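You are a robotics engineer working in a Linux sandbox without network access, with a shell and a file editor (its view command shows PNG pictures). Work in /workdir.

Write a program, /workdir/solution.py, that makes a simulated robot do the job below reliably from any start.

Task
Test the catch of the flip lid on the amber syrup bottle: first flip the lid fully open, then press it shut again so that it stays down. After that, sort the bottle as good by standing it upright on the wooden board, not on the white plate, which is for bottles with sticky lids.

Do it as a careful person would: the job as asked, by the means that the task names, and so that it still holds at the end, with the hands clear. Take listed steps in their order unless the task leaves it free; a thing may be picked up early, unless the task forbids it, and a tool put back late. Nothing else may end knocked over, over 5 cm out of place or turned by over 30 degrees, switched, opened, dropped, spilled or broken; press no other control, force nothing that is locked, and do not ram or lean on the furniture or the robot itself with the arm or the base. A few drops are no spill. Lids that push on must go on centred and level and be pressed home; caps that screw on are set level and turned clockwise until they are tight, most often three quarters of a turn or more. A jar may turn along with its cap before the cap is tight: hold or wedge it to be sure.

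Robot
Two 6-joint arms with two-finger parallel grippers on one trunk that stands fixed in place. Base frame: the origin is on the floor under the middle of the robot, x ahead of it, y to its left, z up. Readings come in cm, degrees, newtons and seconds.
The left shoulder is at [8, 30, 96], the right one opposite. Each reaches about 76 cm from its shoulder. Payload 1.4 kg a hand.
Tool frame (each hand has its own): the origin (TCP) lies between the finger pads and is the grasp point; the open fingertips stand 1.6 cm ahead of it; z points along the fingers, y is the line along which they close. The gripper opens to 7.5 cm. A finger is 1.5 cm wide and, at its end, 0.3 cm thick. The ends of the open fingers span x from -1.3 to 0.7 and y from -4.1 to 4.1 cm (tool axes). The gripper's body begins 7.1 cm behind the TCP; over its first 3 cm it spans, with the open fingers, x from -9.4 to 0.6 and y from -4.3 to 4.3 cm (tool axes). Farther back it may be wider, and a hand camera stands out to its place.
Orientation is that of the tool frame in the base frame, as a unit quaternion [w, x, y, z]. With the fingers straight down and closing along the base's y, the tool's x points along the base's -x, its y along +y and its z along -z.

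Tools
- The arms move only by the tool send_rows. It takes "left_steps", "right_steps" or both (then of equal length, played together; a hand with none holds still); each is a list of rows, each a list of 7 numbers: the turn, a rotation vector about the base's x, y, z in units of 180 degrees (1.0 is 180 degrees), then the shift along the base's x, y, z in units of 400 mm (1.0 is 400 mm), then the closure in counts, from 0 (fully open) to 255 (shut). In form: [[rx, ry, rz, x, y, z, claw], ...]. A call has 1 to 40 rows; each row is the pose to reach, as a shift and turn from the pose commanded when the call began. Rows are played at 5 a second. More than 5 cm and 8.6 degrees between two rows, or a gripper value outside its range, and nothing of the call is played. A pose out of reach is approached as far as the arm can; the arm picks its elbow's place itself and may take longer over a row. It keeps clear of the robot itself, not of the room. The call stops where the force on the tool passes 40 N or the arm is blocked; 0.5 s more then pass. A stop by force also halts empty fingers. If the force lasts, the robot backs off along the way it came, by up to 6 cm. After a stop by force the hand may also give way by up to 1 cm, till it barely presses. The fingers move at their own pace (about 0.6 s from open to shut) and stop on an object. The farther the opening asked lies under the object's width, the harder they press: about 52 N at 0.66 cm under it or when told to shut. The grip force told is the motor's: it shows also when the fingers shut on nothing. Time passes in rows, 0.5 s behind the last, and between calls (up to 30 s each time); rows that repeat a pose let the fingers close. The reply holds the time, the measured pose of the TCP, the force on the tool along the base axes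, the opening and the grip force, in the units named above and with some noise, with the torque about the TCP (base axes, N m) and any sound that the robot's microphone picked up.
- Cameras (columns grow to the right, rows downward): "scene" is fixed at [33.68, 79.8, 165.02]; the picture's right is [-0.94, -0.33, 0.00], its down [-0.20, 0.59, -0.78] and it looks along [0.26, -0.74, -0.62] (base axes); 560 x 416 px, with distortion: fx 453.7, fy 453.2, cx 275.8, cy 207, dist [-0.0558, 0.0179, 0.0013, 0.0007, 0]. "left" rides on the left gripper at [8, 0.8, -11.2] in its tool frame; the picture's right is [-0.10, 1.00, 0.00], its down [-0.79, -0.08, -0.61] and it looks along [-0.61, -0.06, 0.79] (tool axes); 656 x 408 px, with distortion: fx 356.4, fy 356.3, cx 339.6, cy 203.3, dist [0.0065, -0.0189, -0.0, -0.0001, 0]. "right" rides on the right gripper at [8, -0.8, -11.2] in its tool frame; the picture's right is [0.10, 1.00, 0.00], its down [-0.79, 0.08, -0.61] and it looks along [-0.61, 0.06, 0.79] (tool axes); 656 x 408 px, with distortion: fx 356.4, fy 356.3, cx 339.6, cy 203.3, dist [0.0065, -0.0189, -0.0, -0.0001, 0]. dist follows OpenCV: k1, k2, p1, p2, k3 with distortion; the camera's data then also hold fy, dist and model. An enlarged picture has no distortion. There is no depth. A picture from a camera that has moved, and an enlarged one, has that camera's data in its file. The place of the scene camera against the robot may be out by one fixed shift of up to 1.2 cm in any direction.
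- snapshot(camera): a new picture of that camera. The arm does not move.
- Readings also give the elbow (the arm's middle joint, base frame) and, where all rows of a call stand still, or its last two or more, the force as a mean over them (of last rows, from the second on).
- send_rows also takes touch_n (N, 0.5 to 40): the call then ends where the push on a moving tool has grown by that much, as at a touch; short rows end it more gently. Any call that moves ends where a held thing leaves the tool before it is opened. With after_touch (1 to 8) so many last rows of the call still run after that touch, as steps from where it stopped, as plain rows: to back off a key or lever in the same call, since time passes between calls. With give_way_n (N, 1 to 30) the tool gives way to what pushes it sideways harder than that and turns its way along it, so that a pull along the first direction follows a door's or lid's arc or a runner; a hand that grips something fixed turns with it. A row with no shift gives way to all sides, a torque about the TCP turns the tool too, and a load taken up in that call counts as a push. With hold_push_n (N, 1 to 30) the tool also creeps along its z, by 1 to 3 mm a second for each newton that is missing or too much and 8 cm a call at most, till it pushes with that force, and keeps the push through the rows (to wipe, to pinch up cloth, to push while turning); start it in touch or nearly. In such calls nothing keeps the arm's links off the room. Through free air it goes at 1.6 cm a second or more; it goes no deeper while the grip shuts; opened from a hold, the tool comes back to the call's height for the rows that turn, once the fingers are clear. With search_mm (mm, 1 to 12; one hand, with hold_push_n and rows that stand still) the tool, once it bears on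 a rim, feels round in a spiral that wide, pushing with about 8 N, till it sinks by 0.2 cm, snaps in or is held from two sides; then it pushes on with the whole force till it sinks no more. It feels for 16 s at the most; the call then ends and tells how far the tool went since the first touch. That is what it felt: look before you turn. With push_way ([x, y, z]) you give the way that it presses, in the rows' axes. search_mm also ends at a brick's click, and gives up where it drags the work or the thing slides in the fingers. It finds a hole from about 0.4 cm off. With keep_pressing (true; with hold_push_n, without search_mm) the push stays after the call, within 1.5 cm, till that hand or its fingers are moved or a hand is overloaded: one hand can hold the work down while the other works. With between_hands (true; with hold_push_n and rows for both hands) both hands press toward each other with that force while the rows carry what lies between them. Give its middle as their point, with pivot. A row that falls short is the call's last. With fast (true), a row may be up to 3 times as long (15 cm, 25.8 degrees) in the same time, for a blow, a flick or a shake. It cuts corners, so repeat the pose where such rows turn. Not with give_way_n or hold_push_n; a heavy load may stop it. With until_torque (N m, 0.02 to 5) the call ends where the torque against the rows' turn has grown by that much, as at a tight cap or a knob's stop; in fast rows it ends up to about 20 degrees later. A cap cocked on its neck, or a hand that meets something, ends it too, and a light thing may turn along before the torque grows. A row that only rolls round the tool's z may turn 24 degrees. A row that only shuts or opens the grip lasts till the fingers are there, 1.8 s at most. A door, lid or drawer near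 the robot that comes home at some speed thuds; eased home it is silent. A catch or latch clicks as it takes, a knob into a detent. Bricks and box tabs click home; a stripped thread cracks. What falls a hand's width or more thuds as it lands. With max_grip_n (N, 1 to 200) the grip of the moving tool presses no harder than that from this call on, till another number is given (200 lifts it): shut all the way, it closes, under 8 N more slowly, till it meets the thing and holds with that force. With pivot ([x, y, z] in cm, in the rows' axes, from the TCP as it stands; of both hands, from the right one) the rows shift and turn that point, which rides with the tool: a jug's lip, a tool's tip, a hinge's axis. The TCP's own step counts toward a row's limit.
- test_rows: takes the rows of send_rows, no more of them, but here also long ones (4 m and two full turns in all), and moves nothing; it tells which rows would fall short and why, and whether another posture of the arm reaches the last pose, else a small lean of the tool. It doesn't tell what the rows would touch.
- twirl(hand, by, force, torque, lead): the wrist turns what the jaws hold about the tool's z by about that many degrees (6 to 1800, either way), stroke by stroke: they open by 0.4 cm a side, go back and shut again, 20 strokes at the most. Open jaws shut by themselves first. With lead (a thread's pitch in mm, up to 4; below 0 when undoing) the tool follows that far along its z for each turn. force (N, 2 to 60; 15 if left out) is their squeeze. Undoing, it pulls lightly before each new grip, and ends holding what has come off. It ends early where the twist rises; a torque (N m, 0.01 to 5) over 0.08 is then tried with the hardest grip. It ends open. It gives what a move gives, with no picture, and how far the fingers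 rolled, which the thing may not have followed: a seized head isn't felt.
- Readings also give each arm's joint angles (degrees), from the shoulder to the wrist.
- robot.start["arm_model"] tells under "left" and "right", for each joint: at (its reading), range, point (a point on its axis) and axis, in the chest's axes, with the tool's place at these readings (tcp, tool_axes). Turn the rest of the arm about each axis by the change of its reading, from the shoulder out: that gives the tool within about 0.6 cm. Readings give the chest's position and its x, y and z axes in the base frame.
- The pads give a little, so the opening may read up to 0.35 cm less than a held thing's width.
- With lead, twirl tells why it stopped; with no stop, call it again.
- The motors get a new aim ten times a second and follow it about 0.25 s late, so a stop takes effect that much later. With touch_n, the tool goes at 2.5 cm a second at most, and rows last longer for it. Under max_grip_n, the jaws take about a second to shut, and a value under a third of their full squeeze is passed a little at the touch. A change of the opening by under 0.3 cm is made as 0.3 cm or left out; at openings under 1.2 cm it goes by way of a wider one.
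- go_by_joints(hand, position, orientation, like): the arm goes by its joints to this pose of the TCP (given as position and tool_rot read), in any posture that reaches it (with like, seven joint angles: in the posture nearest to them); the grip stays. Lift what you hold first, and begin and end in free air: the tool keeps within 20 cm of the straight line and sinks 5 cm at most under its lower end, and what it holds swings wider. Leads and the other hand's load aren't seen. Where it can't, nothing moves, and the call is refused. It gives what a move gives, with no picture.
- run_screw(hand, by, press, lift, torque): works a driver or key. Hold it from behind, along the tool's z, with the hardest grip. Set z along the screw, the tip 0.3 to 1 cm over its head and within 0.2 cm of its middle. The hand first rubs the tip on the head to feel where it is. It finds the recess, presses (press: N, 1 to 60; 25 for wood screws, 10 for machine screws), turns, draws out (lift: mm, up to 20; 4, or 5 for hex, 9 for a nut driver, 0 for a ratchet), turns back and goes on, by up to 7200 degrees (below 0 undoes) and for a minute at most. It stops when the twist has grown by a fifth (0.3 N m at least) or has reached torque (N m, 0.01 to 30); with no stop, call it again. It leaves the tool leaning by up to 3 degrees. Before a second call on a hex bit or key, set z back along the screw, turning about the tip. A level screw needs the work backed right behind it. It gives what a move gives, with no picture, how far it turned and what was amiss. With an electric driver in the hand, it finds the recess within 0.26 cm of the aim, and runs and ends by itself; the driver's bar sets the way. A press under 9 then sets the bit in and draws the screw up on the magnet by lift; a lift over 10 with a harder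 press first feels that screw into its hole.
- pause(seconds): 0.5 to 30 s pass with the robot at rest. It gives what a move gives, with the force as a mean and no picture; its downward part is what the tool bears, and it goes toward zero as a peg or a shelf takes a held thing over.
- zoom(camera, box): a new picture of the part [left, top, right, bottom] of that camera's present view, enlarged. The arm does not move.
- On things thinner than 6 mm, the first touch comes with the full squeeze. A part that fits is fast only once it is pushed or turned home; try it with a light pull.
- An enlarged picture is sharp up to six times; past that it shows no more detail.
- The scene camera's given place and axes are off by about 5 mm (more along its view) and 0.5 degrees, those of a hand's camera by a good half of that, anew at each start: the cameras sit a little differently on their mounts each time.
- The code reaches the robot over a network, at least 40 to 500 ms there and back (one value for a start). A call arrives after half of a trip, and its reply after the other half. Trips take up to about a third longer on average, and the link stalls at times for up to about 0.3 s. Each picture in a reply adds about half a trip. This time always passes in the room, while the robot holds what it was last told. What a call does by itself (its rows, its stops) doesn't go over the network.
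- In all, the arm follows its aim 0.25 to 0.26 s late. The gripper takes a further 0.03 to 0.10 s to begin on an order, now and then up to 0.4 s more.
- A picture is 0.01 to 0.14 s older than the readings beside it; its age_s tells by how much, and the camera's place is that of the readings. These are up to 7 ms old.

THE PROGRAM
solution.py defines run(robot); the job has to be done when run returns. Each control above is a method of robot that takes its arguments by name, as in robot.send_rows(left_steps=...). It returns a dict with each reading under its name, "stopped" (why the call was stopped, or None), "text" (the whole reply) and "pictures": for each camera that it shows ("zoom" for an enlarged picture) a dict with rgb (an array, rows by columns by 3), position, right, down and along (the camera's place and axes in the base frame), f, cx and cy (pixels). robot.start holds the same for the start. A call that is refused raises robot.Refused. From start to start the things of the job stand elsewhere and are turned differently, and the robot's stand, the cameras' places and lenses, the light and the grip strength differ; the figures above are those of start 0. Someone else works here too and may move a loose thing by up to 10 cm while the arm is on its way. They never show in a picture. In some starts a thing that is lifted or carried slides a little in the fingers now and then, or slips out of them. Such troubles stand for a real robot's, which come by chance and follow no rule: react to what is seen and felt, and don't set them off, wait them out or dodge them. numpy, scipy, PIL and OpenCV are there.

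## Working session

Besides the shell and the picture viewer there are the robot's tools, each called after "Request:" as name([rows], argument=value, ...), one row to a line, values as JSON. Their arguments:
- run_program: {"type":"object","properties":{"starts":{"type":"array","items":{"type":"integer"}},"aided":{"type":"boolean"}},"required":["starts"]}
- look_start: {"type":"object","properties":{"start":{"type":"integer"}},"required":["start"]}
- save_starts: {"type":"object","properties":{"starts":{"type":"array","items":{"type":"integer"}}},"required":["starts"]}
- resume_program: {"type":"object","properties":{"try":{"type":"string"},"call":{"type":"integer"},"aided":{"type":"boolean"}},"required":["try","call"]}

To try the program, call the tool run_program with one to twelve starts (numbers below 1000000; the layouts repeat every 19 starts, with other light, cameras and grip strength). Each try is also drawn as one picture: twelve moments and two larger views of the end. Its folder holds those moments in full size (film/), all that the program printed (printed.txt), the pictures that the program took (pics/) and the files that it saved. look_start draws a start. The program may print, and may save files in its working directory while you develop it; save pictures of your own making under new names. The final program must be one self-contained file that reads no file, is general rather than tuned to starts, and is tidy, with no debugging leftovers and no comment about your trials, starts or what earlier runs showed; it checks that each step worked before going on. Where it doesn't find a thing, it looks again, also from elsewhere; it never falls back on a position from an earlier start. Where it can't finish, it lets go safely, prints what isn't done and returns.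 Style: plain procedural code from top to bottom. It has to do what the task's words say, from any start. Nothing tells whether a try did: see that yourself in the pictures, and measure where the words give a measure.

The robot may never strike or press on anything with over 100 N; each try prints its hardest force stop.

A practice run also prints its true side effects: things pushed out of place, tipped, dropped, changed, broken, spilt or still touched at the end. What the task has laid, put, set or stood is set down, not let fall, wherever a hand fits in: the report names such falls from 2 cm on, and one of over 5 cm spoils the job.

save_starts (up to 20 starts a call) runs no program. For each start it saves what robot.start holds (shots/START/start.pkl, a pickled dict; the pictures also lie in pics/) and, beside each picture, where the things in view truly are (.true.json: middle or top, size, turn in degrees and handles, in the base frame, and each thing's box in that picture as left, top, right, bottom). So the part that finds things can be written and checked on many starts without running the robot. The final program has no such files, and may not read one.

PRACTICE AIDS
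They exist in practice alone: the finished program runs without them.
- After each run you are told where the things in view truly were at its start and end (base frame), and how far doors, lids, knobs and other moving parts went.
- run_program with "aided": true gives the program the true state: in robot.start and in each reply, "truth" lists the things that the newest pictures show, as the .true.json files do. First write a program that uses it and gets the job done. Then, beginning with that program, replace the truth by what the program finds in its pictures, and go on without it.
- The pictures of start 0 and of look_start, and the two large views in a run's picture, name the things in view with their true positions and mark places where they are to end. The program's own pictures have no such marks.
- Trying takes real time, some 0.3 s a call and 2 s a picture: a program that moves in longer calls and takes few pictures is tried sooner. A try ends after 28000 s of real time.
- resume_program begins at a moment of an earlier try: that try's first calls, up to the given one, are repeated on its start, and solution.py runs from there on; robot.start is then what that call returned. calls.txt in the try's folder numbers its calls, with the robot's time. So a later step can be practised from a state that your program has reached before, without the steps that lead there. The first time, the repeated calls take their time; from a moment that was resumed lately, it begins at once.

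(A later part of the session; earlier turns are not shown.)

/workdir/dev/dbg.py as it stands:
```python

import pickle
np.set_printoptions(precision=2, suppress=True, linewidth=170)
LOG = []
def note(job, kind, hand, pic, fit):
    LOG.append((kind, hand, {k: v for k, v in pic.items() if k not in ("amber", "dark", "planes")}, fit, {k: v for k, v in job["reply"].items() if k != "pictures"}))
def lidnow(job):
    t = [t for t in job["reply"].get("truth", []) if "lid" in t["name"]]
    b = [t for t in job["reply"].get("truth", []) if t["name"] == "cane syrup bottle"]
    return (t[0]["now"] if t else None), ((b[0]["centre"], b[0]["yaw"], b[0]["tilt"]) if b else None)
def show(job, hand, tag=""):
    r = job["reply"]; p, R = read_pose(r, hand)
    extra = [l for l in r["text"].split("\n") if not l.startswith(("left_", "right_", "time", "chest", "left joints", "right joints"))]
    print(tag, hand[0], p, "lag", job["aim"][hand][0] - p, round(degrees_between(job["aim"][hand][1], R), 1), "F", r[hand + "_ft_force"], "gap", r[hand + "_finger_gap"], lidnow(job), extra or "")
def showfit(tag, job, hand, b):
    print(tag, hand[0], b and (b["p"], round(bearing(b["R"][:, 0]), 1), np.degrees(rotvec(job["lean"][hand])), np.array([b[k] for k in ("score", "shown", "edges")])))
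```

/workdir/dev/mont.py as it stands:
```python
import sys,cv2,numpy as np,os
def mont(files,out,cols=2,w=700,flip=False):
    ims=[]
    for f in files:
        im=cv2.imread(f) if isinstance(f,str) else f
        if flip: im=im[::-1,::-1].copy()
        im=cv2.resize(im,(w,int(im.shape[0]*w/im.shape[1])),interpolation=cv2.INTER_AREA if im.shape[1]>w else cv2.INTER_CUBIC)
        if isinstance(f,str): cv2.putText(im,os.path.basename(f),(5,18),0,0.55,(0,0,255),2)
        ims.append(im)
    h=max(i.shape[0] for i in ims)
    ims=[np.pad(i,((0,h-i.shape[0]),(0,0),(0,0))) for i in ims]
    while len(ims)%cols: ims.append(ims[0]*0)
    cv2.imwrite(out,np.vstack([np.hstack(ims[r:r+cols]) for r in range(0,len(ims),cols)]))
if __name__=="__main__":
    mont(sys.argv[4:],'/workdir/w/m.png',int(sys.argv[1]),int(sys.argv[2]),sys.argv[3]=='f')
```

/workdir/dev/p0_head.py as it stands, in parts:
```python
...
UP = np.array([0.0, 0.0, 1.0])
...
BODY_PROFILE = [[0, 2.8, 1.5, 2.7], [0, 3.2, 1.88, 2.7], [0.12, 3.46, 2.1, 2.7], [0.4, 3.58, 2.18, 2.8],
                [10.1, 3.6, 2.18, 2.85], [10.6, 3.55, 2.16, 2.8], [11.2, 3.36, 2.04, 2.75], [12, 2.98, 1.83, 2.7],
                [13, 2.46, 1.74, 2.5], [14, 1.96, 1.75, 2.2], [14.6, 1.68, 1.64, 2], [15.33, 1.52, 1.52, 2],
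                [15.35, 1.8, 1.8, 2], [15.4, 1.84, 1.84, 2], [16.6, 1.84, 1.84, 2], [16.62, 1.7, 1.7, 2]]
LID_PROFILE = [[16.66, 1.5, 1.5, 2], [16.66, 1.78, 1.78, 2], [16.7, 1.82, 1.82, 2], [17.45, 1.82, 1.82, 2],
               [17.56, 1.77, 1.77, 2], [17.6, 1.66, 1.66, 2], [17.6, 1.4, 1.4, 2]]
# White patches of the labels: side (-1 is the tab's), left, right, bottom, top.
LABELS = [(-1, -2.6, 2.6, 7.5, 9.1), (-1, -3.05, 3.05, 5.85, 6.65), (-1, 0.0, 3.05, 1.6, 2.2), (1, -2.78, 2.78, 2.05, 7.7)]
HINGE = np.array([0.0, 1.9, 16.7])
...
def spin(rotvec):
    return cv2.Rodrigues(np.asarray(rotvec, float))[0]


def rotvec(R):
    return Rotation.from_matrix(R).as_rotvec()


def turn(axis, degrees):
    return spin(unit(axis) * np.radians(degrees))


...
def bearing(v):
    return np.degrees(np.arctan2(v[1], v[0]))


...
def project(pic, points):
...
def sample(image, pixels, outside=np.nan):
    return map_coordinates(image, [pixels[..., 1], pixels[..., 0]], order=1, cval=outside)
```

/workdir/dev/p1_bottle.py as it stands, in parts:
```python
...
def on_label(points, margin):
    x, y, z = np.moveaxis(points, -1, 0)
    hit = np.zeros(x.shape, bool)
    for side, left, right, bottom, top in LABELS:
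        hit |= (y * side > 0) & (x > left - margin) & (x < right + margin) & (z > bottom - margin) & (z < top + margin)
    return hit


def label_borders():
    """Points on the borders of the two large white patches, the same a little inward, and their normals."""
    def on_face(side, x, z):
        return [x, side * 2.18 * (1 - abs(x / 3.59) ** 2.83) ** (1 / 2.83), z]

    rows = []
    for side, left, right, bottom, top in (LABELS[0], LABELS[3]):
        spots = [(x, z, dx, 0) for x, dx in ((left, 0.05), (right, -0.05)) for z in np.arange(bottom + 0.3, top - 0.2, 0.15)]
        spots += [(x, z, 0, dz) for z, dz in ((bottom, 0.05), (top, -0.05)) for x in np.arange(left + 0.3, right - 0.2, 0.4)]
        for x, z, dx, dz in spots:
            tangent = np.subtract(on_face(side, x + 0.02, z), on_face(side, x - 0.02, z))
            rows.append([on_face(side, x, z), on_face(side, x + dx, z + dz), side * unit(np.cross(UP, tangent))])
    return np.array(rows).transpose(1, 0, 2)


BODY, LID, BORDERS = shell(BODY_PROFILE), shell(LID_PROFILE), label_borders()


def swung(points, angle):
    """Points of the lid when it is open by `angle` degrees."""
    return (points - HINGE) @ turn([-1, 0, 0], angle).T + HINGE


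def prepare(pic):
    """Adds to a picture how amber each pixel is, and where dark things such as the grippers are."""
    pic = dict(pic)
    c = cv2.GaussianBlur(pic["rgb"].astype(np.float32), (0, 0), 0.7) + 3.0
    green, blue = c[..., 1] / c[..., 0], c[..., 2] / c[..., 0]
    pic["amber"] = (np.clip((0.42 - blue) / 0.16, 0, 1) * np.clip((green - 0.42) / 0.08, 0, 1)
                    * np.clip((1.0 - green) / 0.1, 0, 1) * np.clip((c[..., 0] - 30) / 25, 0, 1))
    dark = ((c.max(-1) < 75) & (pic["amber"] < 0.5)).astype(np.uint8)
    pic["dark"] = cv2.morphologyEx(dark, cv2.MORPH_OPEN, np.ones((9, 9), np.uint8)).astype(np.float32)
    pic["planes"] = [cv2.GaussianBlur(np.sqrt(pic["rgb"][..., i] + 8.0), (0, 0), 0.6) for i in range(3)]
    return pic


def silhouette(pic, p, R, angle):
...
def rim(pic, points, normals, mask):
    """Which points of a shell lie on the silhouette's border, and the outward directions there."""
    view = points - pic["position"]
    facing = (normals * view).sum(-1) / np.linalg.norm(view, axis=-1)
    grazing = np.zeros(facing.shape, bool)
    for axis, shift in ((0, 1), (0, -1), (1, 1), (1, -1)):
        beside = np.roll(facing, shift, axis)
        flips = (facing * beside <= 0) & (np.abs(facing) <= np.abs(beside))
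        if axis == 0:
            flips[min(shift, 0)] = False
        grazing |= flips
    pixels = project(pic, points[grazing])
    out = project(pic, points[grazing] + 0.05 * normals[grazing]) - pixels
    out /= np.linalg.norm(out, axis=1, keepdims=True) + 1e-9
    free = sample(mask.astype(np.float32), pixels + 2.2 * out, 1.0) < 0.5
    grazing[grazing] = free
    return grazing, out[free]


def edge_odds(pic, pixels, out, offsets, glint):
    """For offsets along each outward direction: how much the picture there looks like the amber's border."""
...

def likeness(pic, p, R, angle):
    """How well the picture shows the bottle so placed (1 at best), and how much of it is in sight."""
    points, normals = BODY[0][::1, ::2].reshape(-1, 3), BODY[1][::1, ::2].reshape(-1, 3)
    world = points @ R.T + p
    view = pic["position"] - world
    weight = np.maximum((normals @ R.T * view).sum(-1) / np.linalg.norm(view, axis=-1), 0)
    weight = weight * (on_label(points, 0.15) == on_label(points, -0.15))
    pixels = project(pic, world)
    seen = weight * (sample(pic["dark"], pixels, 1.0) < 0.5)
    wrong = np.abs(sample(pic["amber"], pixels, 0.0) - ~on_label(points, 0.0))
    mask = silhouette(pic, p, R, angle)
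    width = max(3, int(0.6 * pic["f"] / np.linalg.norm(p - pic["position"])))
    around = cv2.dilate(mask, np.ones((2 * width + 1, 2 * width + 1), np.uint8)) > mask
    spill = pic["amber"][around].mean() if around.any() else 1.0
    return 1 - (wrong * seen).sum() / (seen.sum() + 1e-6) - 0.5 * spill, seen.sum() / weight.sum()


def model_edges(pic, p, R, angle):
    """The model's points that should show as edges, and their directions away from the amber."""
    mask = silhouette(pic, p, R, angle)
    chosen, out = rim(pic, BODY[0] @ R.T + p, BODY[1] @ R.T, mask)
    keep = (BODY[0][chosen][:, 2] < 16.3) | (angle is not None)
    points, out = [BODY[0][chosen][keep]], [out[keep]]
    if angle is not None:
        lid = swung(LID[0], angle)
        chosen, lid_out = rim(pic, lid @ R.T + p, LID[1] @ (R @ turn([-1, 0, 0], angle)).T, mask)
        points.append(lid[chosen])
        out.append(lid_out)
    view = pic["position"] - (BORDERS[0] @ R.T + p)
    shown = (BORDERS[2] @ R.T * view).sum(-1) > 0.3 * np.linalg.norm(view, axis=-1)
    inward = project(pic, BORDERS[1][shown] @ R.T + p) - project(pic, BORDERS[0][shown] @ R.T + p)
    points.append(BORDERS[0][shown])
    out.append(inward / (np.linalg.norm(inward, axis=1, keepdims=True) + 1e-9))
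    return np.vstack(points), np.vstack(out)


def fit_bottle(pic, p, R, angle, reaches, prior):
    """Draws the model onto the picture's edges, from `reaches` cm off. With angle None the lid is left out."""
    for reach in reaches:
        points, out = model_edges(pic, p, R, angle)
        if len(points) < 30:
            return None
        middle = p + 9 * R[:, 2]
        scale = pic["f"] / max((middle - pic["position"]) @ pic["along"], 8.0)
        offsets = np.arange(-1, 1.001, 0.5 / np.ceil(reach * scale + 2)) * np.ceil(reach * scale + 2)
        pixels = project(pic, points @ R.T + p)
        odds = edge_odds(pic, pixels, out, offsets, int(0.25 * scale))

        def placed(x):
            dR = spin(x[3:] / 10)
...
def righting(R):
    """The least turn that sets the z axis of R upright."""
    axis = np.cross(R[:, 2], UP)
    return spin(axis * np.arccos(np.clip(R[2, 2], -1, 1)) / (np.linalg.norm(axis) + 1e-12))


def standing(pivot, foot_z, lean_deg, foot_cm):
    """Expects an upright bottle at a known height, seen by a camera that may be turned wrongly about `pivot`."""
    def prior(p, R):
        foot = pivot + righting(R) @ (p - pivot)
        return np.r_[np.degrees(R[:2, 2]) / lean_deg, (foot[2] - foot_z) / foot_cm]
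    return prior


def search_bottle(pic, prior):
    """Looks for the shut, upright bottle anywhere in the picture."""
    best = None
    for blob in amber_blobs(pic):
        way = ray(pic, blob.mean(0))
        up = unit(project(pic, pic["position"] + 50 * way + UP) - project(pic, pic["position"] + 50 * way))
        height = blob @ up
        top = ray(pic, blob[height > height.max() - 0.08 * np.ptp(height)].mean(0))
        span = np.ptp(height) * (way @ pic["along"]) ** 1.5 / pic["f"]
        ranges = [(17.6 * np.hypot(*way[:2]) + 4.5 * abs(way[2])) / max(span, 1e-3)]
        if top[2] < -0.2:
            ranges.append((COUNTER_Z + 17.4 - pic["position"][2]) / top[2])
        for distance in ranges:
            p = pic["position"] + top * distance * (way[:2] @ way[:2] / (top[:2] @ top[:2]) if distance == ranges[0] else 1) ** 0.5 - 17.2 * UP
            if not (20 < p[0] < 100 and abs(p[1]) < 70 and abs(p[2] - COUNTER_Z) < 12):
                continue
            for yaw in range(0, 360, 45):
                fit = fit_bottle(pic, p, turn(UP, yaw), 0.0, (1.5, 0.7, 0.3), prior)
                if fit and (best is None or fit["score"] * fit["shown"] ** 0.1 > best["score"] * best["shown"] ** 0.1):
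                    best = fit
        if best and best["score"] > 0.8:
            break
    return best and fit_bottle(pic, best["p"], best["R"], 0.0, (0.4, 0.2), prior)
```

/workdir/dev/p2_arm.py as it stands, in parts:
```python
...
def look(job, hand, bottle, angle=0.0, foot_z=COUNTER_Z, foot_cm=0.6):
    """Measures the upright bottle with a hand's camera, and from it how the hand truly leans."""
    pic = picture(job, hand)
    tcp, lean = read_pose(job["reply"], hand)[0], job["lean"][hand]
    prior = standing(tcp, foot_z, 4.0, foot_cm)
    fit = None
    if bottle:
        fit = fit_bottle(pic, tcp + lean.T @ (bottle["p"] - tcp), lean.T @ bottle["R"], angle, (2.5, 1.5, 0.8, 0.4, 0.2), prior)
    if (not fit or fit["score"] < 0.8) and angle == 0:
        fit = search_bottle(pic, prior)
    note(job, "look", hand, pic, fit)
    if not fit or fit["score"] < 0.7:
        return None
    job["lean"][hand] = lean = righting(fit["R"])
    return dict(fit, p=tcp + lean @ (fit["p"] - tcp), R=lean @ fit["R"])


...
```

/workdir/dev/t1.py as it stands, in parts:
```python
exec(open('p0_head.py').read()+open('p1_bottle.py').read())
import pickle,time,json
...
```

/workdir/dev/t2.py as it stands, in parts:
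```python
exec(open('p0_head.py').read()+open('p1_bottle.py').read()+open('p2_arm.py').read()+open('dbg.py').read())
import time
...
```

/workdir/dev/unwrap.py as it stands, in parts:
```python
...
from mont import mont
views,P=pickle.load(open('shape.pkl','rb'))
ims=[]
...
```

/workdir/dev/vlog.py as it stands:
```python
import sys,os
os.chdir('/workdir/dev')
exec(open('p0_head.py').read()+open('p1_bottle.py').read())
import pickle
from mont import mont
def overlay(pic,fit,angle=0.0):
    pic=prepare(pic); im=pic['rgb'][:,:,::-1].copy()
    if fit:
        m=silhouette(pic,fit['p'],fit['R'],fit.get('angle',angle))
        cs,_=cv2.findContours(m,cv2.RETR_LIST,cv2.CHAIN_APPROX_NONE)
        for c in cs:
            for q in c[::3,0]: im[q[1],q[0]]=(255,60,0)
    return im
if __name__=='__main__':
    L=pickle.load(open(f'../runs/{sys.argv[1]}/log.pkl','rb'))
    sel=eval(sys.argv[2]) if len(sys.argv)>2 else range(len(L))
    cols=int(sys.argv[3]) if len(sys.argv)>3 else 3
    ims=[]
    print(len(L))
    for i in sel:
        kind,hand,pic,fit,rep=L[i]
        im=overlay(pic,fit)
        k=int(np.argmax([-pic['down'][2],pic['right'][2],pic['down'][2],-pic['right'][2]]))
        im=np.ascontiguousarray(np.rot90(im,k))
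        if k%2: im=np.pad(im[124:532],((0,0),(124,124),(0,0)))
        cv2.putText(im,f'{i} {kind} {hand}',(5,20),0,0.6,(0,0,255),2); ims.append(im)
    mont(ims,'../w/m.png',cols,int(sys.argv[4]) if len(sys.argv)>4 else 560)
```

```bash
cd /workdir; head -27 runs/007_start8/printed.txt | cut -c1-230; python3 dev/vlog.py 007_start8 "range(7)" 4 450
```

```text
{'left': array([ 0.  , -0.04,  0.11]), 'right': array([ 0.1 , -0.35, -0.21])}
 r [ 27.87 -29.9  110.02] lag [ 0.13 -0.1  -0.02] 0.5 F [0.4, -2.1, 4.7] gap 7.5 (-0.0, ([54.0, 5.2, 97.3], -48.0, 0)) 
 l [ 27.88  29.96 109.7 ] lag [0.12 0.04 0.3 ] 0.8 F [-0.6, 0.1, 1.3] gap 7.5 (-0.0, ([54.0, 5.2, 97.3], -48.0, 0)) 
scene l (array([53.86,  5.24, 89.  ]), np.float64(-49.3), array([0., 0., 0.]), array([0.9 , 1.  , 0.68]))
 l [ 44.54  16.07 102.02] lag [ 0.2  -0.21 -0.02] 0.4 F [1.9, 1.1, 2.1] gap 7.5 (-0.0, ([54.0, 5.2, 97.3], -48.0, 0)) 
look l (array([54.47,  4.58, 89.46]), np.float64(-48.6), array([ 1.03, -2.91,  0.  ]), array([0.94, 1.  , 0.7 ]))
 l [49.2  10.55 99.51] lag [ 0.22 -0.26 -0.11] 0.4 F [-2.9, 0.8, -0.8] gap 7.5 (-0.0, ([54.0, 5.2, 97.3], -48.0, 0)) 
look l (array([54.69,  4.01, 89.2 ]), np.float64(-59.6), array([ 4.59, -2.88,  0.  ]), array([0.81, 1.  , 0.57]))
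 l [51.72  9.06 98.18] lag [-0.1   0.11 -0.47] 0.9 F [0.1, -0.5, 2.5] gap 7.5 (-0.0, ([54.0, 5.2, 97.3], -48.0, 0)) 
look l (array([53.91,  4.36, 89.63]), np.float64(-62.8), array([ 4.59, -2.88,  0.  ]), array([0.82, 0.88, 0.45]))
 l [54.25  4.65 98.11] lag [ 0.1  -0.14 -0.33] 0.9 F [-4.4, 2.1, 0.1] gap 7.5 (-0.0, ([54.0, 5.2, 97.3], -48.0, 0)) 
 l [54.28  4.66 98.1 ] lag [ 0.07 -0.15 -0.32] 0.6 F [-4.4, 1.5, 0.4] gap 4.46 (-0.0, ([53.9, 5.4, 97.4], -53.0, 2)) 
 l [54.3   4.63 98.07] lag [ 0.05 -0.12 -0.79] 0.7 F [-4.0, 1.3, 3.8] gap 4.46 (-0.0, ([54.0, 5.3, 97.4], -53.0, 2)) 
 r [ 44.81  -1.79 105.27] lag [0.18 0.21 0.23] 0.7 F [-2.3, -1.4, 0.4] gap 0.0 (-0.0, ([54.0, 5.3, 97.4], -53.0, 2)) 
look r (array([72.33, 11.21, 89.46]), np.float64(115.8), array([-6.69, 10.8 ,  0.  ]), array([0.72, 0.4 , 0.18]))
 r [ 57.08   3.95 106.4 ] lag [0.18 0.21 0.25] 0.7 F [-12.3, -4.5, -0.8] gap 0.0 (-0.0, ([54.7, 6.1, 97.4], -51.0, 2)) ['right hand out of reach, approached as far as the arm can: row 10 (row 10: the arm is stretched; short by 1.0
look r (array([53.83,  6.09, 93.79]), np.float64(-49.6), array([0.15, 7.21, 0.  ]), array([0.83, 0.76, 0.49]))
 r [ 49.88   2.8  109.48] lag [-0.17 -0.07  1.92] 2.9 F [2.0, 0.3, -2.6] gap 0.0 (-0.0, ([54.7, 6.1, 97.4], -51.0, 2)) 
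look r (array([76.97, 12.06, 89.45]), np.float64(5.3), array([ 5.63, 10.87,  0.  ]), array([0.74, 0.63, 0.28]))
 r [ 63.8    5.4  110.01] lag [-0.2  -0.08  1.85] 2.8 F [-10.6, -3.1, -0.4] gap 0.0 (-0.0, ([54.7, 6.0, 97.4], -51.0, 2)) ['right hand out of reach, approached as far as the arm can: row 6 (row 6: the arm is stretched; short by 2.
in r [ 63.9    5.57 108.92] lag [-0.33  0.04  2.94] 4.3 F [-10.6, -3.1, -1.4] gap 0.0 (-0.0, ([54.7, 6.0, 97.4], -52.0, 2)) 
in r [ 64.     5.78 106.74] lag [-0.46  0.13  5.12] 7.6 F [-35.7, -12.1, -6.6] gap 0.0 (-0.0, ([54.6, 6.0, 97.4], -52.0, 2)) 
in r [ 64.06   5.88 105.92] lag [-0.54  0.33  5.94] 8.6 F [-4.7, -2.2, -1.4] gap 0.0 (-0.0, ([54.6, 6.0, 97.4], -52.0, 2)) 
in r [ 63.88   6.08 106.94] lag [-0.39  0.43  4.92] 7.6 F [-9.7, -3.2, -0.6] gap 0.0 (-0.0, ([54.6, 6.0, 97.4], -52.0, 2)) 
in r [ 63.81   6.39 106.02] lag [-0.35  0.42  5.84] 9.2 F [-27.7, -9.9, -3.6] gap 0.0 (-0.0, ([54.6, 6.0, 97.4], -52.0, 2)) 
up r [ 64.08   6.45 103.25] lag [-0.2  -0.08  1.85] 2.8 F [12.7, 4.5, 0.3] gap 0.0 (-0.0, ([54.6, 6.0, 97.4], -52.0, 2)) ['stops so far: 1, the hardest at 40 N', 'stopped in row 2 (right hand): the force on the tool passed its lim
up r [ 63.94   6.39 104.33] lag [-0.06 -0.02  1.17] 2.1 F [-6.3, -2.7, -1.7] gap 0.0 (-0.0, ([54.6, 6.0, 97.4], -52.0, 2)) ['stops so far: 1, the hardest at 40 N']
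11
```

View /workdir/w/m.png

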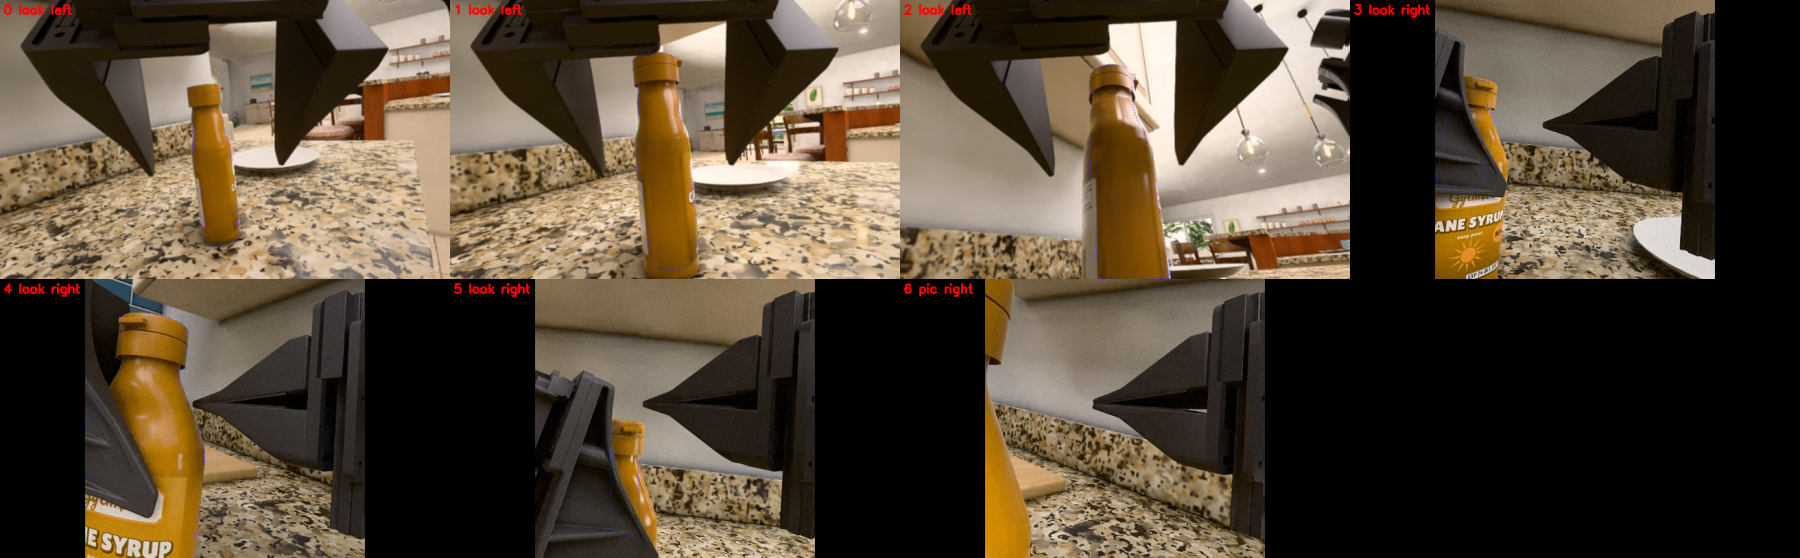

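```bash
cd /workdir/dev; cat > shape2.py <<'EOF'
exec(open('p0_head.py').read()+open('p1_bottle.py').read())
import pickle
from mont import mont
np.set_printoptions(precision=2,suppress=True,linewidth=150)
views,_=pickle.load(open('shape.pkl','rb'))
for v in views: v['pics']=[prepare(p) for p in v['pics']]
L=pickle.load(open('../runs/007_start8/log.pkl','rb'))
pic=prepare(L[0][2]); f=L[0][3]
views.append(dict(pics=[pic],p=f['p'],R=f['R'],yaw=-48.6))
pic=prepare(L[1][2]); f2=fit_bottle(pic,f['p'],f['R'],0,(2,1,.5,.2),lambda p,R:np.r_[rotvec(R@f['R'].T)*57/.3])
views.append(dict(pics=[pic],p=f2['p'],R=f2['R'],yaw=-48.6))
P0=np.array(BODY_PROFILE,float); K=12
idxs=[]
for i,(a,b) in enumerate(zip(P0[:-1],P0[1:])):
    n=int(max(1,np.ceil((b[0]-a[0])/.25))); idxs+=[i+k/n for k in range(n)]
idxs=np.array(idxs+[len(P0)-1])
def prof(th):
    P=P0.copy(); P[1:K,1:]=th[:33].reshape(11,3); P[0,1:]=P[1,1:]-[.4,.4,0]
    P[11:14,0]+=th[33]; P[12:15,1:3]+=th[34]
    Lp=np.array(LID_PROFILE,float); Lp[:,1:3]+=th[35]
    return P,Lp
def surf(rows):
    z,a,b,n=[v[:,None] for v in rows.T]; t=np.radians(np.arange(0,360,5.))
    r=(np.abs(np.cos(t))**n+np.abs(np.sin(t))**n)**(-1/n)
    return np.stack([a*r*np.cos(t),b*r*np.sin(t),z+0*r],-1)
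LS=LID[0].copy()
def VV(th):
    P,Lp=prof(th); B=surf(np.stack([np.interp(idxs,np.arange(len(P)),P[:,i]) for i in range(4)],1))
    Ld=LS.copy(); r=np.linalg.norm(Ld[...,:2],axis=-1,keepdims=True); Ld[...,:2]*=(r+th[35])/r
    return B,Ld
def nm(p):
    n=np.cross(np.roll(p,-1,1)-np.roll(p,1,1),np.gradient(p,axis=0)); return n/np.linalg.norm(n,axis=-1,keepdims=True)
th=np.r_[P0[1:K,1:].ravel(),0,0,0]; th[:33].reshape(11,3)[:6,1]+=0.1; th0=th.copy()
def mv(v,x):
    dR=spin(x[3:]); c=v['p']+v['R']@[0,0,9]
    return c+dR@(v['p']-c)+x[:3],dR@v['R']
for it in range(6):
    B,Ld=VV(th); BODY=(B,nm(B)); LID=(Ld,nm(Ld)); Ms=[]
    for v in views:
        M=[]
        for pic in v['pics']:
            p,R=v['p'],v['R']; mask=silhouette(pic,p,R,0)
            c1,o1=rim(pic,B@R.T+p,BODY[1]@R.T,mask); c2,o2=rim(pic,Ld@R.T+p,LID[1]@R.T,mask)
            idx=np.flatnonzero(np.r_[c1.ravel(),c2.ravel()]); out=np.vstack([o1,o2])
            px=project(pic,np.vstack([B.reshape(-1,3),Ld.reshape(-1,3)])[idx]@R.T+p)
            sc=pic['f']/np.linalg.norm(p+9*UP-pic['position']); off=np.arange(-10,10.1,.5)
            od=edge_odds(pic,px,out,off,int(.25*sc)); od=od*np.exp(-.5*(off/((.2 if it<3 else .1)*sc))**2)
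            k=od.argmax(1); w=od*(np.abs(off-off[k][:,None])<1.6); ok=w.sum(1)>.4
            E=px+out*(w@off/(w.sum(1)+1e-9))[:,None]
            M.append((pic,idx[ok],E[ok],out[ok]))
        Ms.append(M)
    def f(x):
        t=x[:36]; B,Ld=VV(t); F=np.vstack([B.reshape(-1,3),Ld.reshape(-1,3)]); r=[]
        for i,(v,M) in enumerate(zip(views,Ms)):
            p,R=mv(v,x[36+6*i:42+6*i])
            r+=[((project(pic,F[idx]@R.T+p)-E)*n2).sum(1)*(356/pic['f'])**.6 for pic,idx,E,n2 in M]
            r.append([(bearing(R[:,0])-v['yaw'])/3])
        T=t[:33].reshape(11,3)
        return np.concatenate(r+[(t-th0)*2,np.diff(T[:,2])*6,np.diff(T[:4,2])*30,(T[-2:,2]-2)*30,(T[2]-T[3])[:2]*30])
    s=least_squares(f,np.r_[th,np.zeros(6*len(views))],loss='soft_l1',f_scale=.3,max_nfev=8,x_scale='jac')
    th=s.x[:36]
    for i,v in enumerate(views): v['p'],v['R']=mv(v,s.x[36+6*i:42+6*i])
    print(it,np.median(np.abs(s.fun)),len(s.fun))
print(prof(th)[0].round(2).tolist(),th[33:])
print([round(bearing(v['R'][:,0])-v['yaw'],1) for v in views])
pickle.dump([{**v,'pics':[{k:p[k] for k in p if k not in('A','amber','dark','planes')} for p in v['pics']]} for v in views],open('shape2.pkl','wb'))
ims=[]
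for v in views:
    pic=v['pics'][0]
    t=np.radians(np.arange(0,360,.5)); a,b,n=prof(th)[0][4,1:]
    r=(np.abs(np.cos(t))**n+np.abs(np.sin(t))**n)**(-1/n); X,Y=a*r*np.cos(t),b*r*np.sin(t)
    c=(pic['position']-v['p'])@v['R']; N=np.c_[np.gradient(Y),-np.gradient(X)]; N/=np.linalg.norm(N,axis=1,keepdims=True)
    vw=c[:2]-np.c_[X,Y]; face=(N*vw).sum(1)/np.linalg.norm(vw,axis=1)
    o=[]
    for z,side in ((8.9,-1),(4.6,1)):
        am=sample(pic['amber'],project(pic,np.c_[X,Y,z+0*X]@v['R'].T+v['p']))
        k=[i for i in range(719) if (am[i]-.5)*(am[i+1]-.5)<0 and face[i]>.3 and Y[i]*side>0 and abs(X[i])>2]
        o.append([(round(float(X[i]),2),round(float(face[i]),1)) for i in k])
    print(round(bearing(c)),o)
EOF
time python3 shape2.py
```

```text
0 0.4824387318453852 3581
1 0.4618115416858809 3592
2 0.4639820488957912 3582
3 0.39047197012416174 3500
4 0.38567420586439466 3495
5 0.3864678718351859 3507
[[0.0, 2.91, 1.49, 2.59], [0.0, 3.31, 1.89, 2.59], [0.12, 3.37, 2.1, 2.59], [0.4, 3.57, 2.18, 2.6], [10.1, 3.58, 2.22, 2.6], [10.6, 3.51, 2.16, 2.54], [11.2, 3.35, 2.04, 2.78], [12.0, 2.96, 1.75, 2.76], [13.0, 2.46, 1.71, 2.5], [14.0, 1.97, 1.76, 2.25], [14.6, 1.66, 1.64, 2.01], [15.44, 1.53, 1.52, 2.0], [15.46, 1.78, 1.78, 2.0], [15.51, 1.82, 1.82, 2.0], [16.6, 1.82, 1.82, 2.0], [16.62, 1.7, 1.7, 2.0]] [ 0.11 -0.02 -0.02]
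[np.float64(-1.8), np.float64(2.8), np.float64(2.7), np.float64(-0.8), np.float64(-0.7), np.float64(0.4), np.float64(3.5), np.float64(4.0), np.float64(2.1), np.float64(-1.8), np.float64(2.5), np.float64(-8.6)]
-83 [[(-2.56, 0.8), (2.79, 0.8)], []]
-60 [[(2.51, 1.0)], []]
-24 [[(2.48, 0.7)], []]
-162 [[(-2.35, 0.6)], []]
-133 [[(-2.43, 1.0)], []]
91 [[], [(2.9, 0.7), (-2.92, 0.7)]]
115 [[], [(-2.72, 1.0)]]
150 [[], [(-2.56, 0.8)]]
7 [[], [(2.72, 0.6)]]
40 [[], [(2.67, 0.9)]]
176 [[], [(-2.51, 0.4)]]
-174 [[], []]
real	0m10.906s
user	0m14.830s
sys	0m0.456s
```

```bash
cd /workdir/dev; python3 - <<'EOF'
import re
s=open('p0_head.py').read()
a=s.index('BODY_PROFILE'); b=s.index('LID_PROFILE')
s=s[:a]+'''BODY_PROFILE = [[0, 2.9, 1.55, 2.55], [0, 3.28, 1.95, 2.55], [0.12, 3.44, 2.15, 2.55], [0.4, 3.58, 2.27, 2.55],
                [10.1, 3.6, 2.28, 2.55], [10.6, 3.53, 2.21, 2.55], [11.2, 3.36, 2.06, 2.65], [12, 2.97, 1.8, 2.65],
                [13, 2.47, 1.74, 2.45], [14, 1.97, 1.76, 2.25], [14.6, 1.67, 1.64, 2], [15.38, 1.53, 1.53, 2],
                [15.4, 1.8, 1.8, 2], [15.45, 1.84, 1.84, 2], [16.6, 1.84, 1.84, 2], [16.62, 1.7, 1.7, 2]]
'''+s[b:]
s=s.replace("(-1, -2.6, 2.6, 7.5, 9.1)","(-1, -2.52, 2.52, 7.5, 9.1)").replace("(1, -2.78, 2.78,","(1, -2.72, 2.72,")
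open('p0_head.py','w').write(s)
s=open('p1_bottle.py').read().replace("side * 2.18 * (1 - abs(x / 3.59) ** 2.83) ** (1 / 2.83)","side * 2.28 * (1 - abs(x / 3.59) ** 2.55) ** (1 / 2.55)")
open('p1_bottle.py','w').write(s)
EOF
python3 - <<'EOF'
from vlog import *
np.set_printoptions(precision=2,suppress=True,linewidth=150)
L=pickle.load(open('../runs/007_start8/log.pkl','rb'))
ims=[]
for i,p,yaw in ((0,(54,5.2,89),-48),(1,(54,5.2,89),-48),(2,(54,5.2,89),-48),(3,(54,5.3,89),-53)):
    hand=L[i][1]; pic=prepare(L[i][2]); tcp=np.array(L[i][4][hand+'_position'])
    f=fit_bottle(pic,np.array(p),turn(UP,yaw),0,(2.5,1.5,.8,.4,.2),standing(tcp,89,4,.6)); E=righting(f['R'])
    print(tcp+E@(f['p']-tcp),bearing(f['R'][:,0]),np.degrees(rotvec(E)),f['score'],f['shown'],f['edges'])
    im=overlay(pic,f)
    for q in project(pic,model_edges(pic,f['p'],f['R'],0)[0]@f['R'].T+f['p']).round().astype(int):
        if 0<=q[1]<408 and 0<=q[0]<656: im[q[1],q[0]]=(0,0,255)
    im=im[::-1,::-1][50:408,240:440] if i<3 else np.rot90(im,3)[230:656,0:238]
    ims.append(cv2.resize(im,(450,805),interpolation=cv2.INTER_NEAREST))
mont(ims,'../w/m.png',4,450)
EOF
```

```text
[54.47  4.59 89.24] -47.489530613149974 [ 1.57 -2.32  0.  ] 0.9345178058372542 1.0 0.7188460317627829
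[54.79  3.95 88.89] -59.057839645059204 [ 6.01 -1.46  0.  ] 0.8180549577554272 1.0 0.5739463827264615
[54.01  4.07 90.04] -67.99267245849666 [ 4.5  -3.79  0.  ] 0.8142528978378186 0.9042963699730366 0.4896780045052768
[59.12  5.44 88.58] -42.839444489473685 [-4.23 -2.9   0.  ] 0.5684092727228776 0.659108377614518 0.2730690610158111
```

View /workdir/w/m.png

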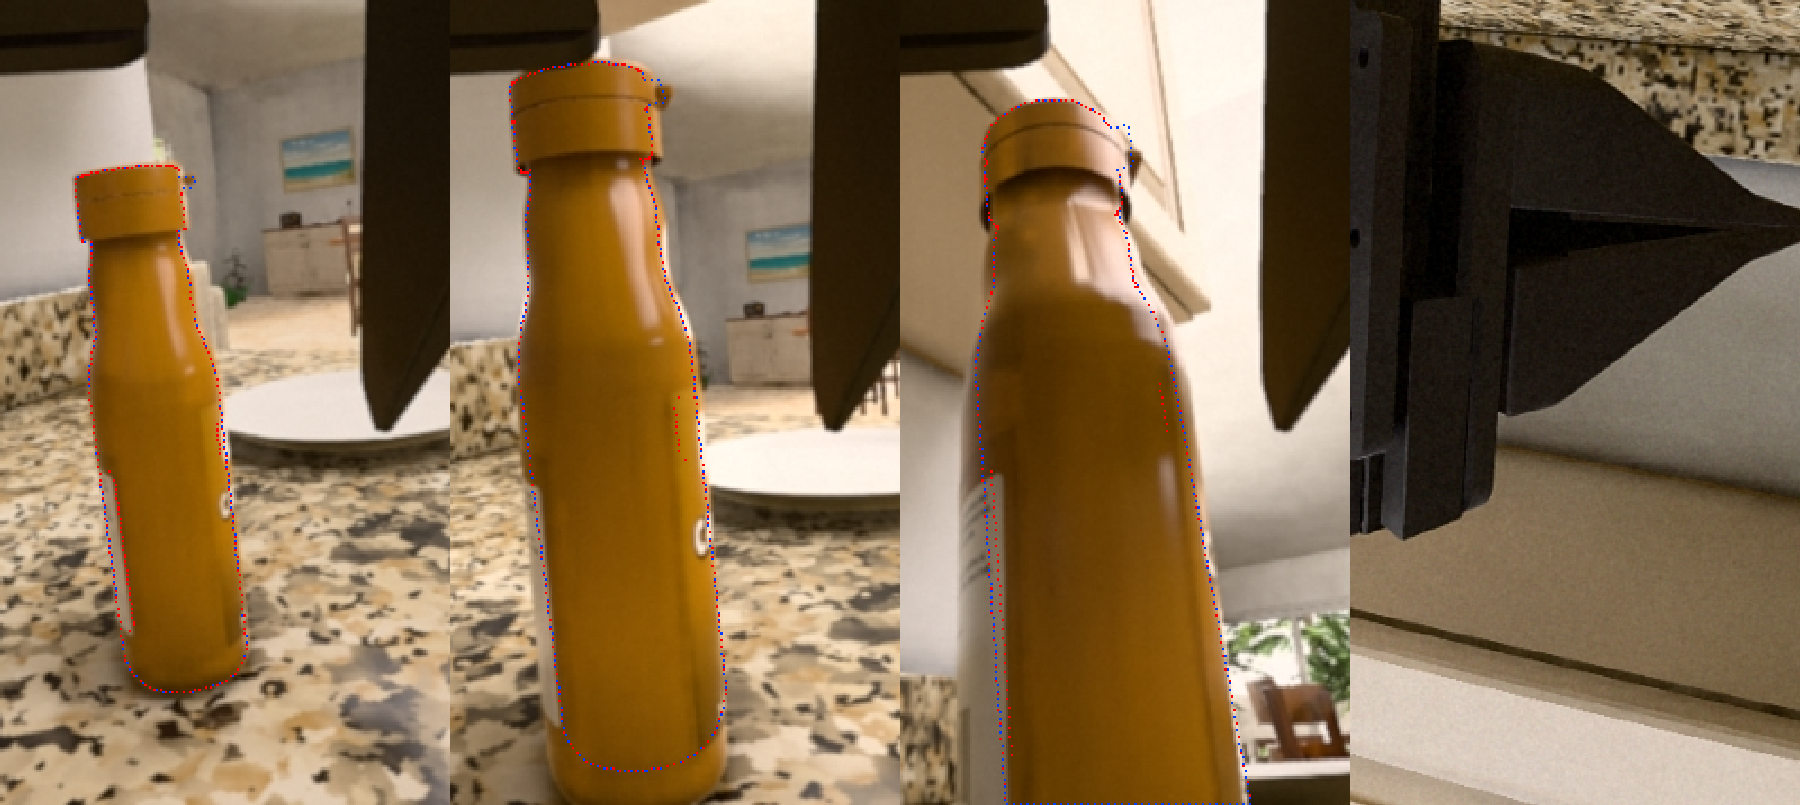

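```bash
cd /workdir/dev; python3 - <<'EOF'
s=open('p1_bottle.py').read()
a=s.index('def likeness'); b=s.index('def model_edges')
s=s[:a]+'''def expected(pic, p, R, angle):
    """The bottle as it should look: 1 where amber, -1 on the labels' white, -0.5 just around it."""
    mask = silhouette(pic, p, R, angle)
    width = 2 * max(3, int(0.6 * pic["f"] / np.linalg.norm(p + 9 * UP - pic["position"]))) + 1
    image = np.where(mask, 1.0, -0.5 * cv2.dilate(mask, np.ones((width, width), np.uint8))).astype(np.float32)
    for side, left, right, bottom, top in LABELS:
        x = np.linspace(left, right, 25)
        low, high = (on_face(side, x, z + 0 * x) @ R.T + p for z in (bottom, top))
        facing = (face_normals(side, x) @ R.T * (pic["position"] - low)).sum(-1) > 0
        if facing.sum() > 1:
            border = project(pic, np.vstack([low[facing], high[facing][::-1]]))
            cv2.fillPoly(image, [np.round(border * 16).astype(np.int32)], -1.0 if top - bottom > 1 else 0.0, shift=4)
    return image


def likeness(pic, p, R, angle):
    """How well the picture shows the bottle so placed (1 at best), and what share of it is in sight."""
    image = expected(pic, p, R, angle)
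    score = (image * pic["evidence"]).sum() / ((np.abs(image) * (1 - pic["dark"])).sum() + 1e-6)
    return score, 1 - sample(pic["dark"], project(pic, BODY[0][:, ::6] @ R.T + p), 1.0).mean()


def slide_onto(pic, p, R, angle, reach):
    """Shifts the model across the view, by up to `reach` cm, to where it matches the picture best."""
    image = expected(pic, p, R, angle)
    x, y, w, h = cv2.boundingRect((image != 0).astype(np.uint8))
    if w == 0:
        return p
    scale = pic["f"] / max((p + 9 * UP - pic["position"]) @ pic["along"], 8.0)
    m = int(reach * scale) + 1
    match = cv2.matchTemplate(np.pad(pic["evidence"], m)[y:y + h + 2 * m, x:x + w + 2 * m], image[y:y + h, x:x + w], cv2.TM_CCORR)
    du, dv = np.array(cv2.minMaxLoc(match)[3]) - m
    return p + (du * pic["right"] + dv * pic["down"]) / scale


'''+s[b:]
a=s.index('def label_borders'); b=s.index('BODY, LID, BORDERS')
s=s[:a]+'''def on_face(side, x, z):
    return np.stack([x, side * 2.28 * (1 - np.abs(x / 3.59) ** 2.55) ** (1 / 2.55), z], -1)


def face_normals(side, x):
    normals = side * np.cross(UP, on_face(side, x + 0.02, 0 * x) - on_face(side, x - 0.02, 0 * x))
    return normals / np.linalg.norm(normals, axis=-1, keepdims=True)


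def label_borders():
    """Points on the borders of the two large white patches, the same a little inward, and their normals."""
    parts = []
    for side, left, right, bottom, top in (LABELS[0], LABELS[3]):
        spots = [(x, z, dx, 0) for x, dx in ((left, 0.05), (right, -0.05)) for z in np.arange(bottom + 0.3, top - 0.2, 0.15)]
        spots += [(x, z, 0, dz) for z, dz in ((bottom, 0.05), (top, -0.05)) for x in np.arange(left + 0.3, right - 0.2, 0.4)]
        x, z, dx, dz = np.array(spots).T
        parts.append([on_face(side, x, z), on_face(side, x + dx, z + dz), face_normals(side, x)])
    return np.concatenate(parts, axis=1)


'''+s[b:]
s=s.replace('''    keep = (BODY[0][chosen][:, 2] < 16.3) | (angle is not None)
''','''    keep = ~on_label(BODY[0][chosen], 0.3) & ((BODY[0][chosen][:, 2] < 16.3) | (angle is not None))
''')
s=s.replace('''    pic["planes"] =''','''    pic["evidence"] = (2 * pic["amber"] - 1) * (1 - pic["dark"])
    pic["planes"] =''')
s=s.replace('''    for reach in reaches:
        points, out''','''    for reach in reaches:
        if reach > 1:
            p, reach = slide_onto(pic, p, R, angle, reach), 0.8
        points, out''')
s=s.replace('(1.5, 0.7, 0.3), prior)','(3, 1.1, 0.3), prior)')
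open('p1_bottle.py','w').write(s)
s=open('p2_arm.py').read().replace('(2.5, 1.5, 0.8, 0.4, 0.2)','(4, 1.1, 0.5, 0.2)'); open('p2_arm.py','w').write(s)
s=open('dbg.py').read().replace('"planes")','"planes", "evidence")'); open('dbg.py','w').write(s)
s=open('vlog.py').read().replace("im=np.pad(im[124:532],((0,0),(124,124),(0,0)))","im=np.pad(im[-500:] if k==1 else im[:500],((0,0),(0,0),(0,0)))"); open('vlog.py','w').write(s)
s=open('t1.py').read().replace('(2.5,1.5,.8,.4,.2)','(4,1.1,.5,.2)'); open('t1.py','w').write(s)
EOF
python3 t1.py | tail -32; python3 - <<'EOF'
from vlog import *
np.set_printoptions(precision=2,suppress=True,linewidth=150)
L=pickle.load(open('../runs/007_start8/log.pkl','rb'))
ims=[]
for i,p,yaw in ((0,(54,5.2,89),-48),(1,(54,5.2,89),-48),(2,(54,5.2,89),-48),(3,(54,5.3,89),-53)):
    hand=L[i][1]; pic=prepare(L[i][2]); tcp=np.array(L[i][4][hand+'_position'])
    f=fit_bottle(pic,np.array(p),turn(UP,yaw),0,(4,1.1,.5,.2),standing(tcp,89,4,.6)); E=righting(f['R'])
    print(tcp+E@(f['p']-tcp),bearing(f['R'][:,0]),np.degrees(rotvec(E)),f['score'],f['shown'],f['edges'])
    im=overlay(pic,f)
    im=im[::-1,::-1][50:408,240:440] if i<3 else np.rot90(im,1)[200:656,0:255]
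    ims.append(cv2.resize(im,(350,626),interpolation=cv2.INTER_NEAREST))
mont(ims,'../w/m.png',4,350)
EOF
```

```text
3 right [1.05 0.29 0.15] 3.2 [2.14 1.72 0.  ] [0.88 1.   0.78] 0.51
3 right [ 1.12  0.33 -0.03] 2.5 [1.92 1.54 0.  ] [0.86 1.   0.76] 0.52
3 right [ 0.41  0.55 -0.05] 1.2 [2.85 0.96 0.  ] [0.84 1.   0.78] 0.49
3 left [0.59 0.24 0.24] 0.9 [ 0.42 -1.27  0.  ] [0.83 1.   0.69] 0.49
3 left [0.57 0.28 0.14] 0.7 [ 2.44 -0.46  0.  ] [0.9  1.   0.73] 0.52
15 right [0.02 1.45 0.66] 0.7 [-0.59  1.84  0.  ] [0.88 1.   0.68] 0.56
15 right [-0.08  0.86  0.42] 2.2 [-0.4   3.61  0.  ] [0.87 1.   0.67] 0.54
15 right [-0.33  0.48  0.12] 0.8 [1.18 3.74 0.  ] [0.91 1.   0.77] 0.52
15 left [-0.06 -0.17  0.51] 2.3 [3.96 1.93 0.  ] [0.85 1.   0.7 ] 0.5
15 left [-0.34 -0.44  0.94] 0.2 [3.93 1.79 0.  ] [0.9  1.   0.75] 0.51
0 [-0.41 -1.18  0.41] -1.6 [0.78 1.   0.7 ] 0.81
1 [ 0.74 -0.27 -0.24] 59.2 [0.5 1.  0.4] 0.41
2 [ 0.96  0.02 -0.04] 2.1 [0.67 1.   0.68] 0.72
3 [ 0.13  0.18 -0.14] 2.2 [0.78 1.   0.71] 0.76
4 [-1.06  1.18  0.55] -0.0 [0.89 1.   0.74] 0.6
5 [-0.67 -2.   -0.07] 0.5 [0.83 1.   0.66] 0.47
6 [ 0.33 -0.51  0.18] 0.2 [0.72 1.   0.68] 0.52
7 [ 0.73 -0.49  0.22] 1.5 [0.87 1.   0.72] 0.52
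8 [-0.14  0.03 -0.07] -0.5 [0.84 1.   0.69] 0.5
9 [-0.29 -0.4  -0.88] -1.1 [0.79 1.   0.74] 0.46
10 [ 1.87  2.23 -0.4 ] -0.5 [0.76 1.   0.69] 0.53
11 [ 0.3   0.08 -0.49] -1.4 [0.68 1.   0.72] 0.53
12 [0.88 0.76 0.43] -1.3 [0.86 1.   0.74] 0.55
13 [ 0.11 -0.71 -0.17] 0.3 [0.79 1.   0.63] 1.07
14 [ 0.37 -1.69  0.42] -1.7 [0.7  1.   0.71] 0.82
15 [1.34 2.73 0.1 ] 1.4 [0.89 1.   0.7 ] 0.57
16 [-0.91  0.22  0.07] -2.3 [0.81 1.   0.72] 0.28
17 [ 0.72  1.81 -0.28] -2.5 [0.71 1.   0.59] 0.32
18 [ 0.6  -1.52 -0.17] 0.9 [0.76 1.   0.73] 0.56
[53.59  4.9  88.79] -48.69714707274443 [ 1.83 -0.55  0.  ] 0.7480401 0.6166691588364659
[53.62  4.97 88.96] -49.749079489699675 [ 1.96 -1.09  0.  ] 0.7633559 0.6712197663124342
[53.59  5.11 89.36] -52.74998455772473 [ 1.39 -2.51  0.  ] 0.7767337 0.5421946932172821
[54.45  4.61 89.21] -48.05668887604405 [ 1.74 -2.39  0.  ] 0.8748127 1.0 0.7602962842158606
[54.21  4.82 89.07] -48.446792567945096 [ 2.62 -2.1   0.  ] 0.8281068 0.9923246 0.720402683661262
[53.82  5.08 89.75] -55.096100300057586 [ 0.78 -3.39  0.  ] 0.7670259 0.8618421 0.5634067945579183
[52.69  5.69 90.92] -54.30858706456985 [-1.03  2.52  0.  ] 0.74945563 0.5277519 0.4806865842048723
```

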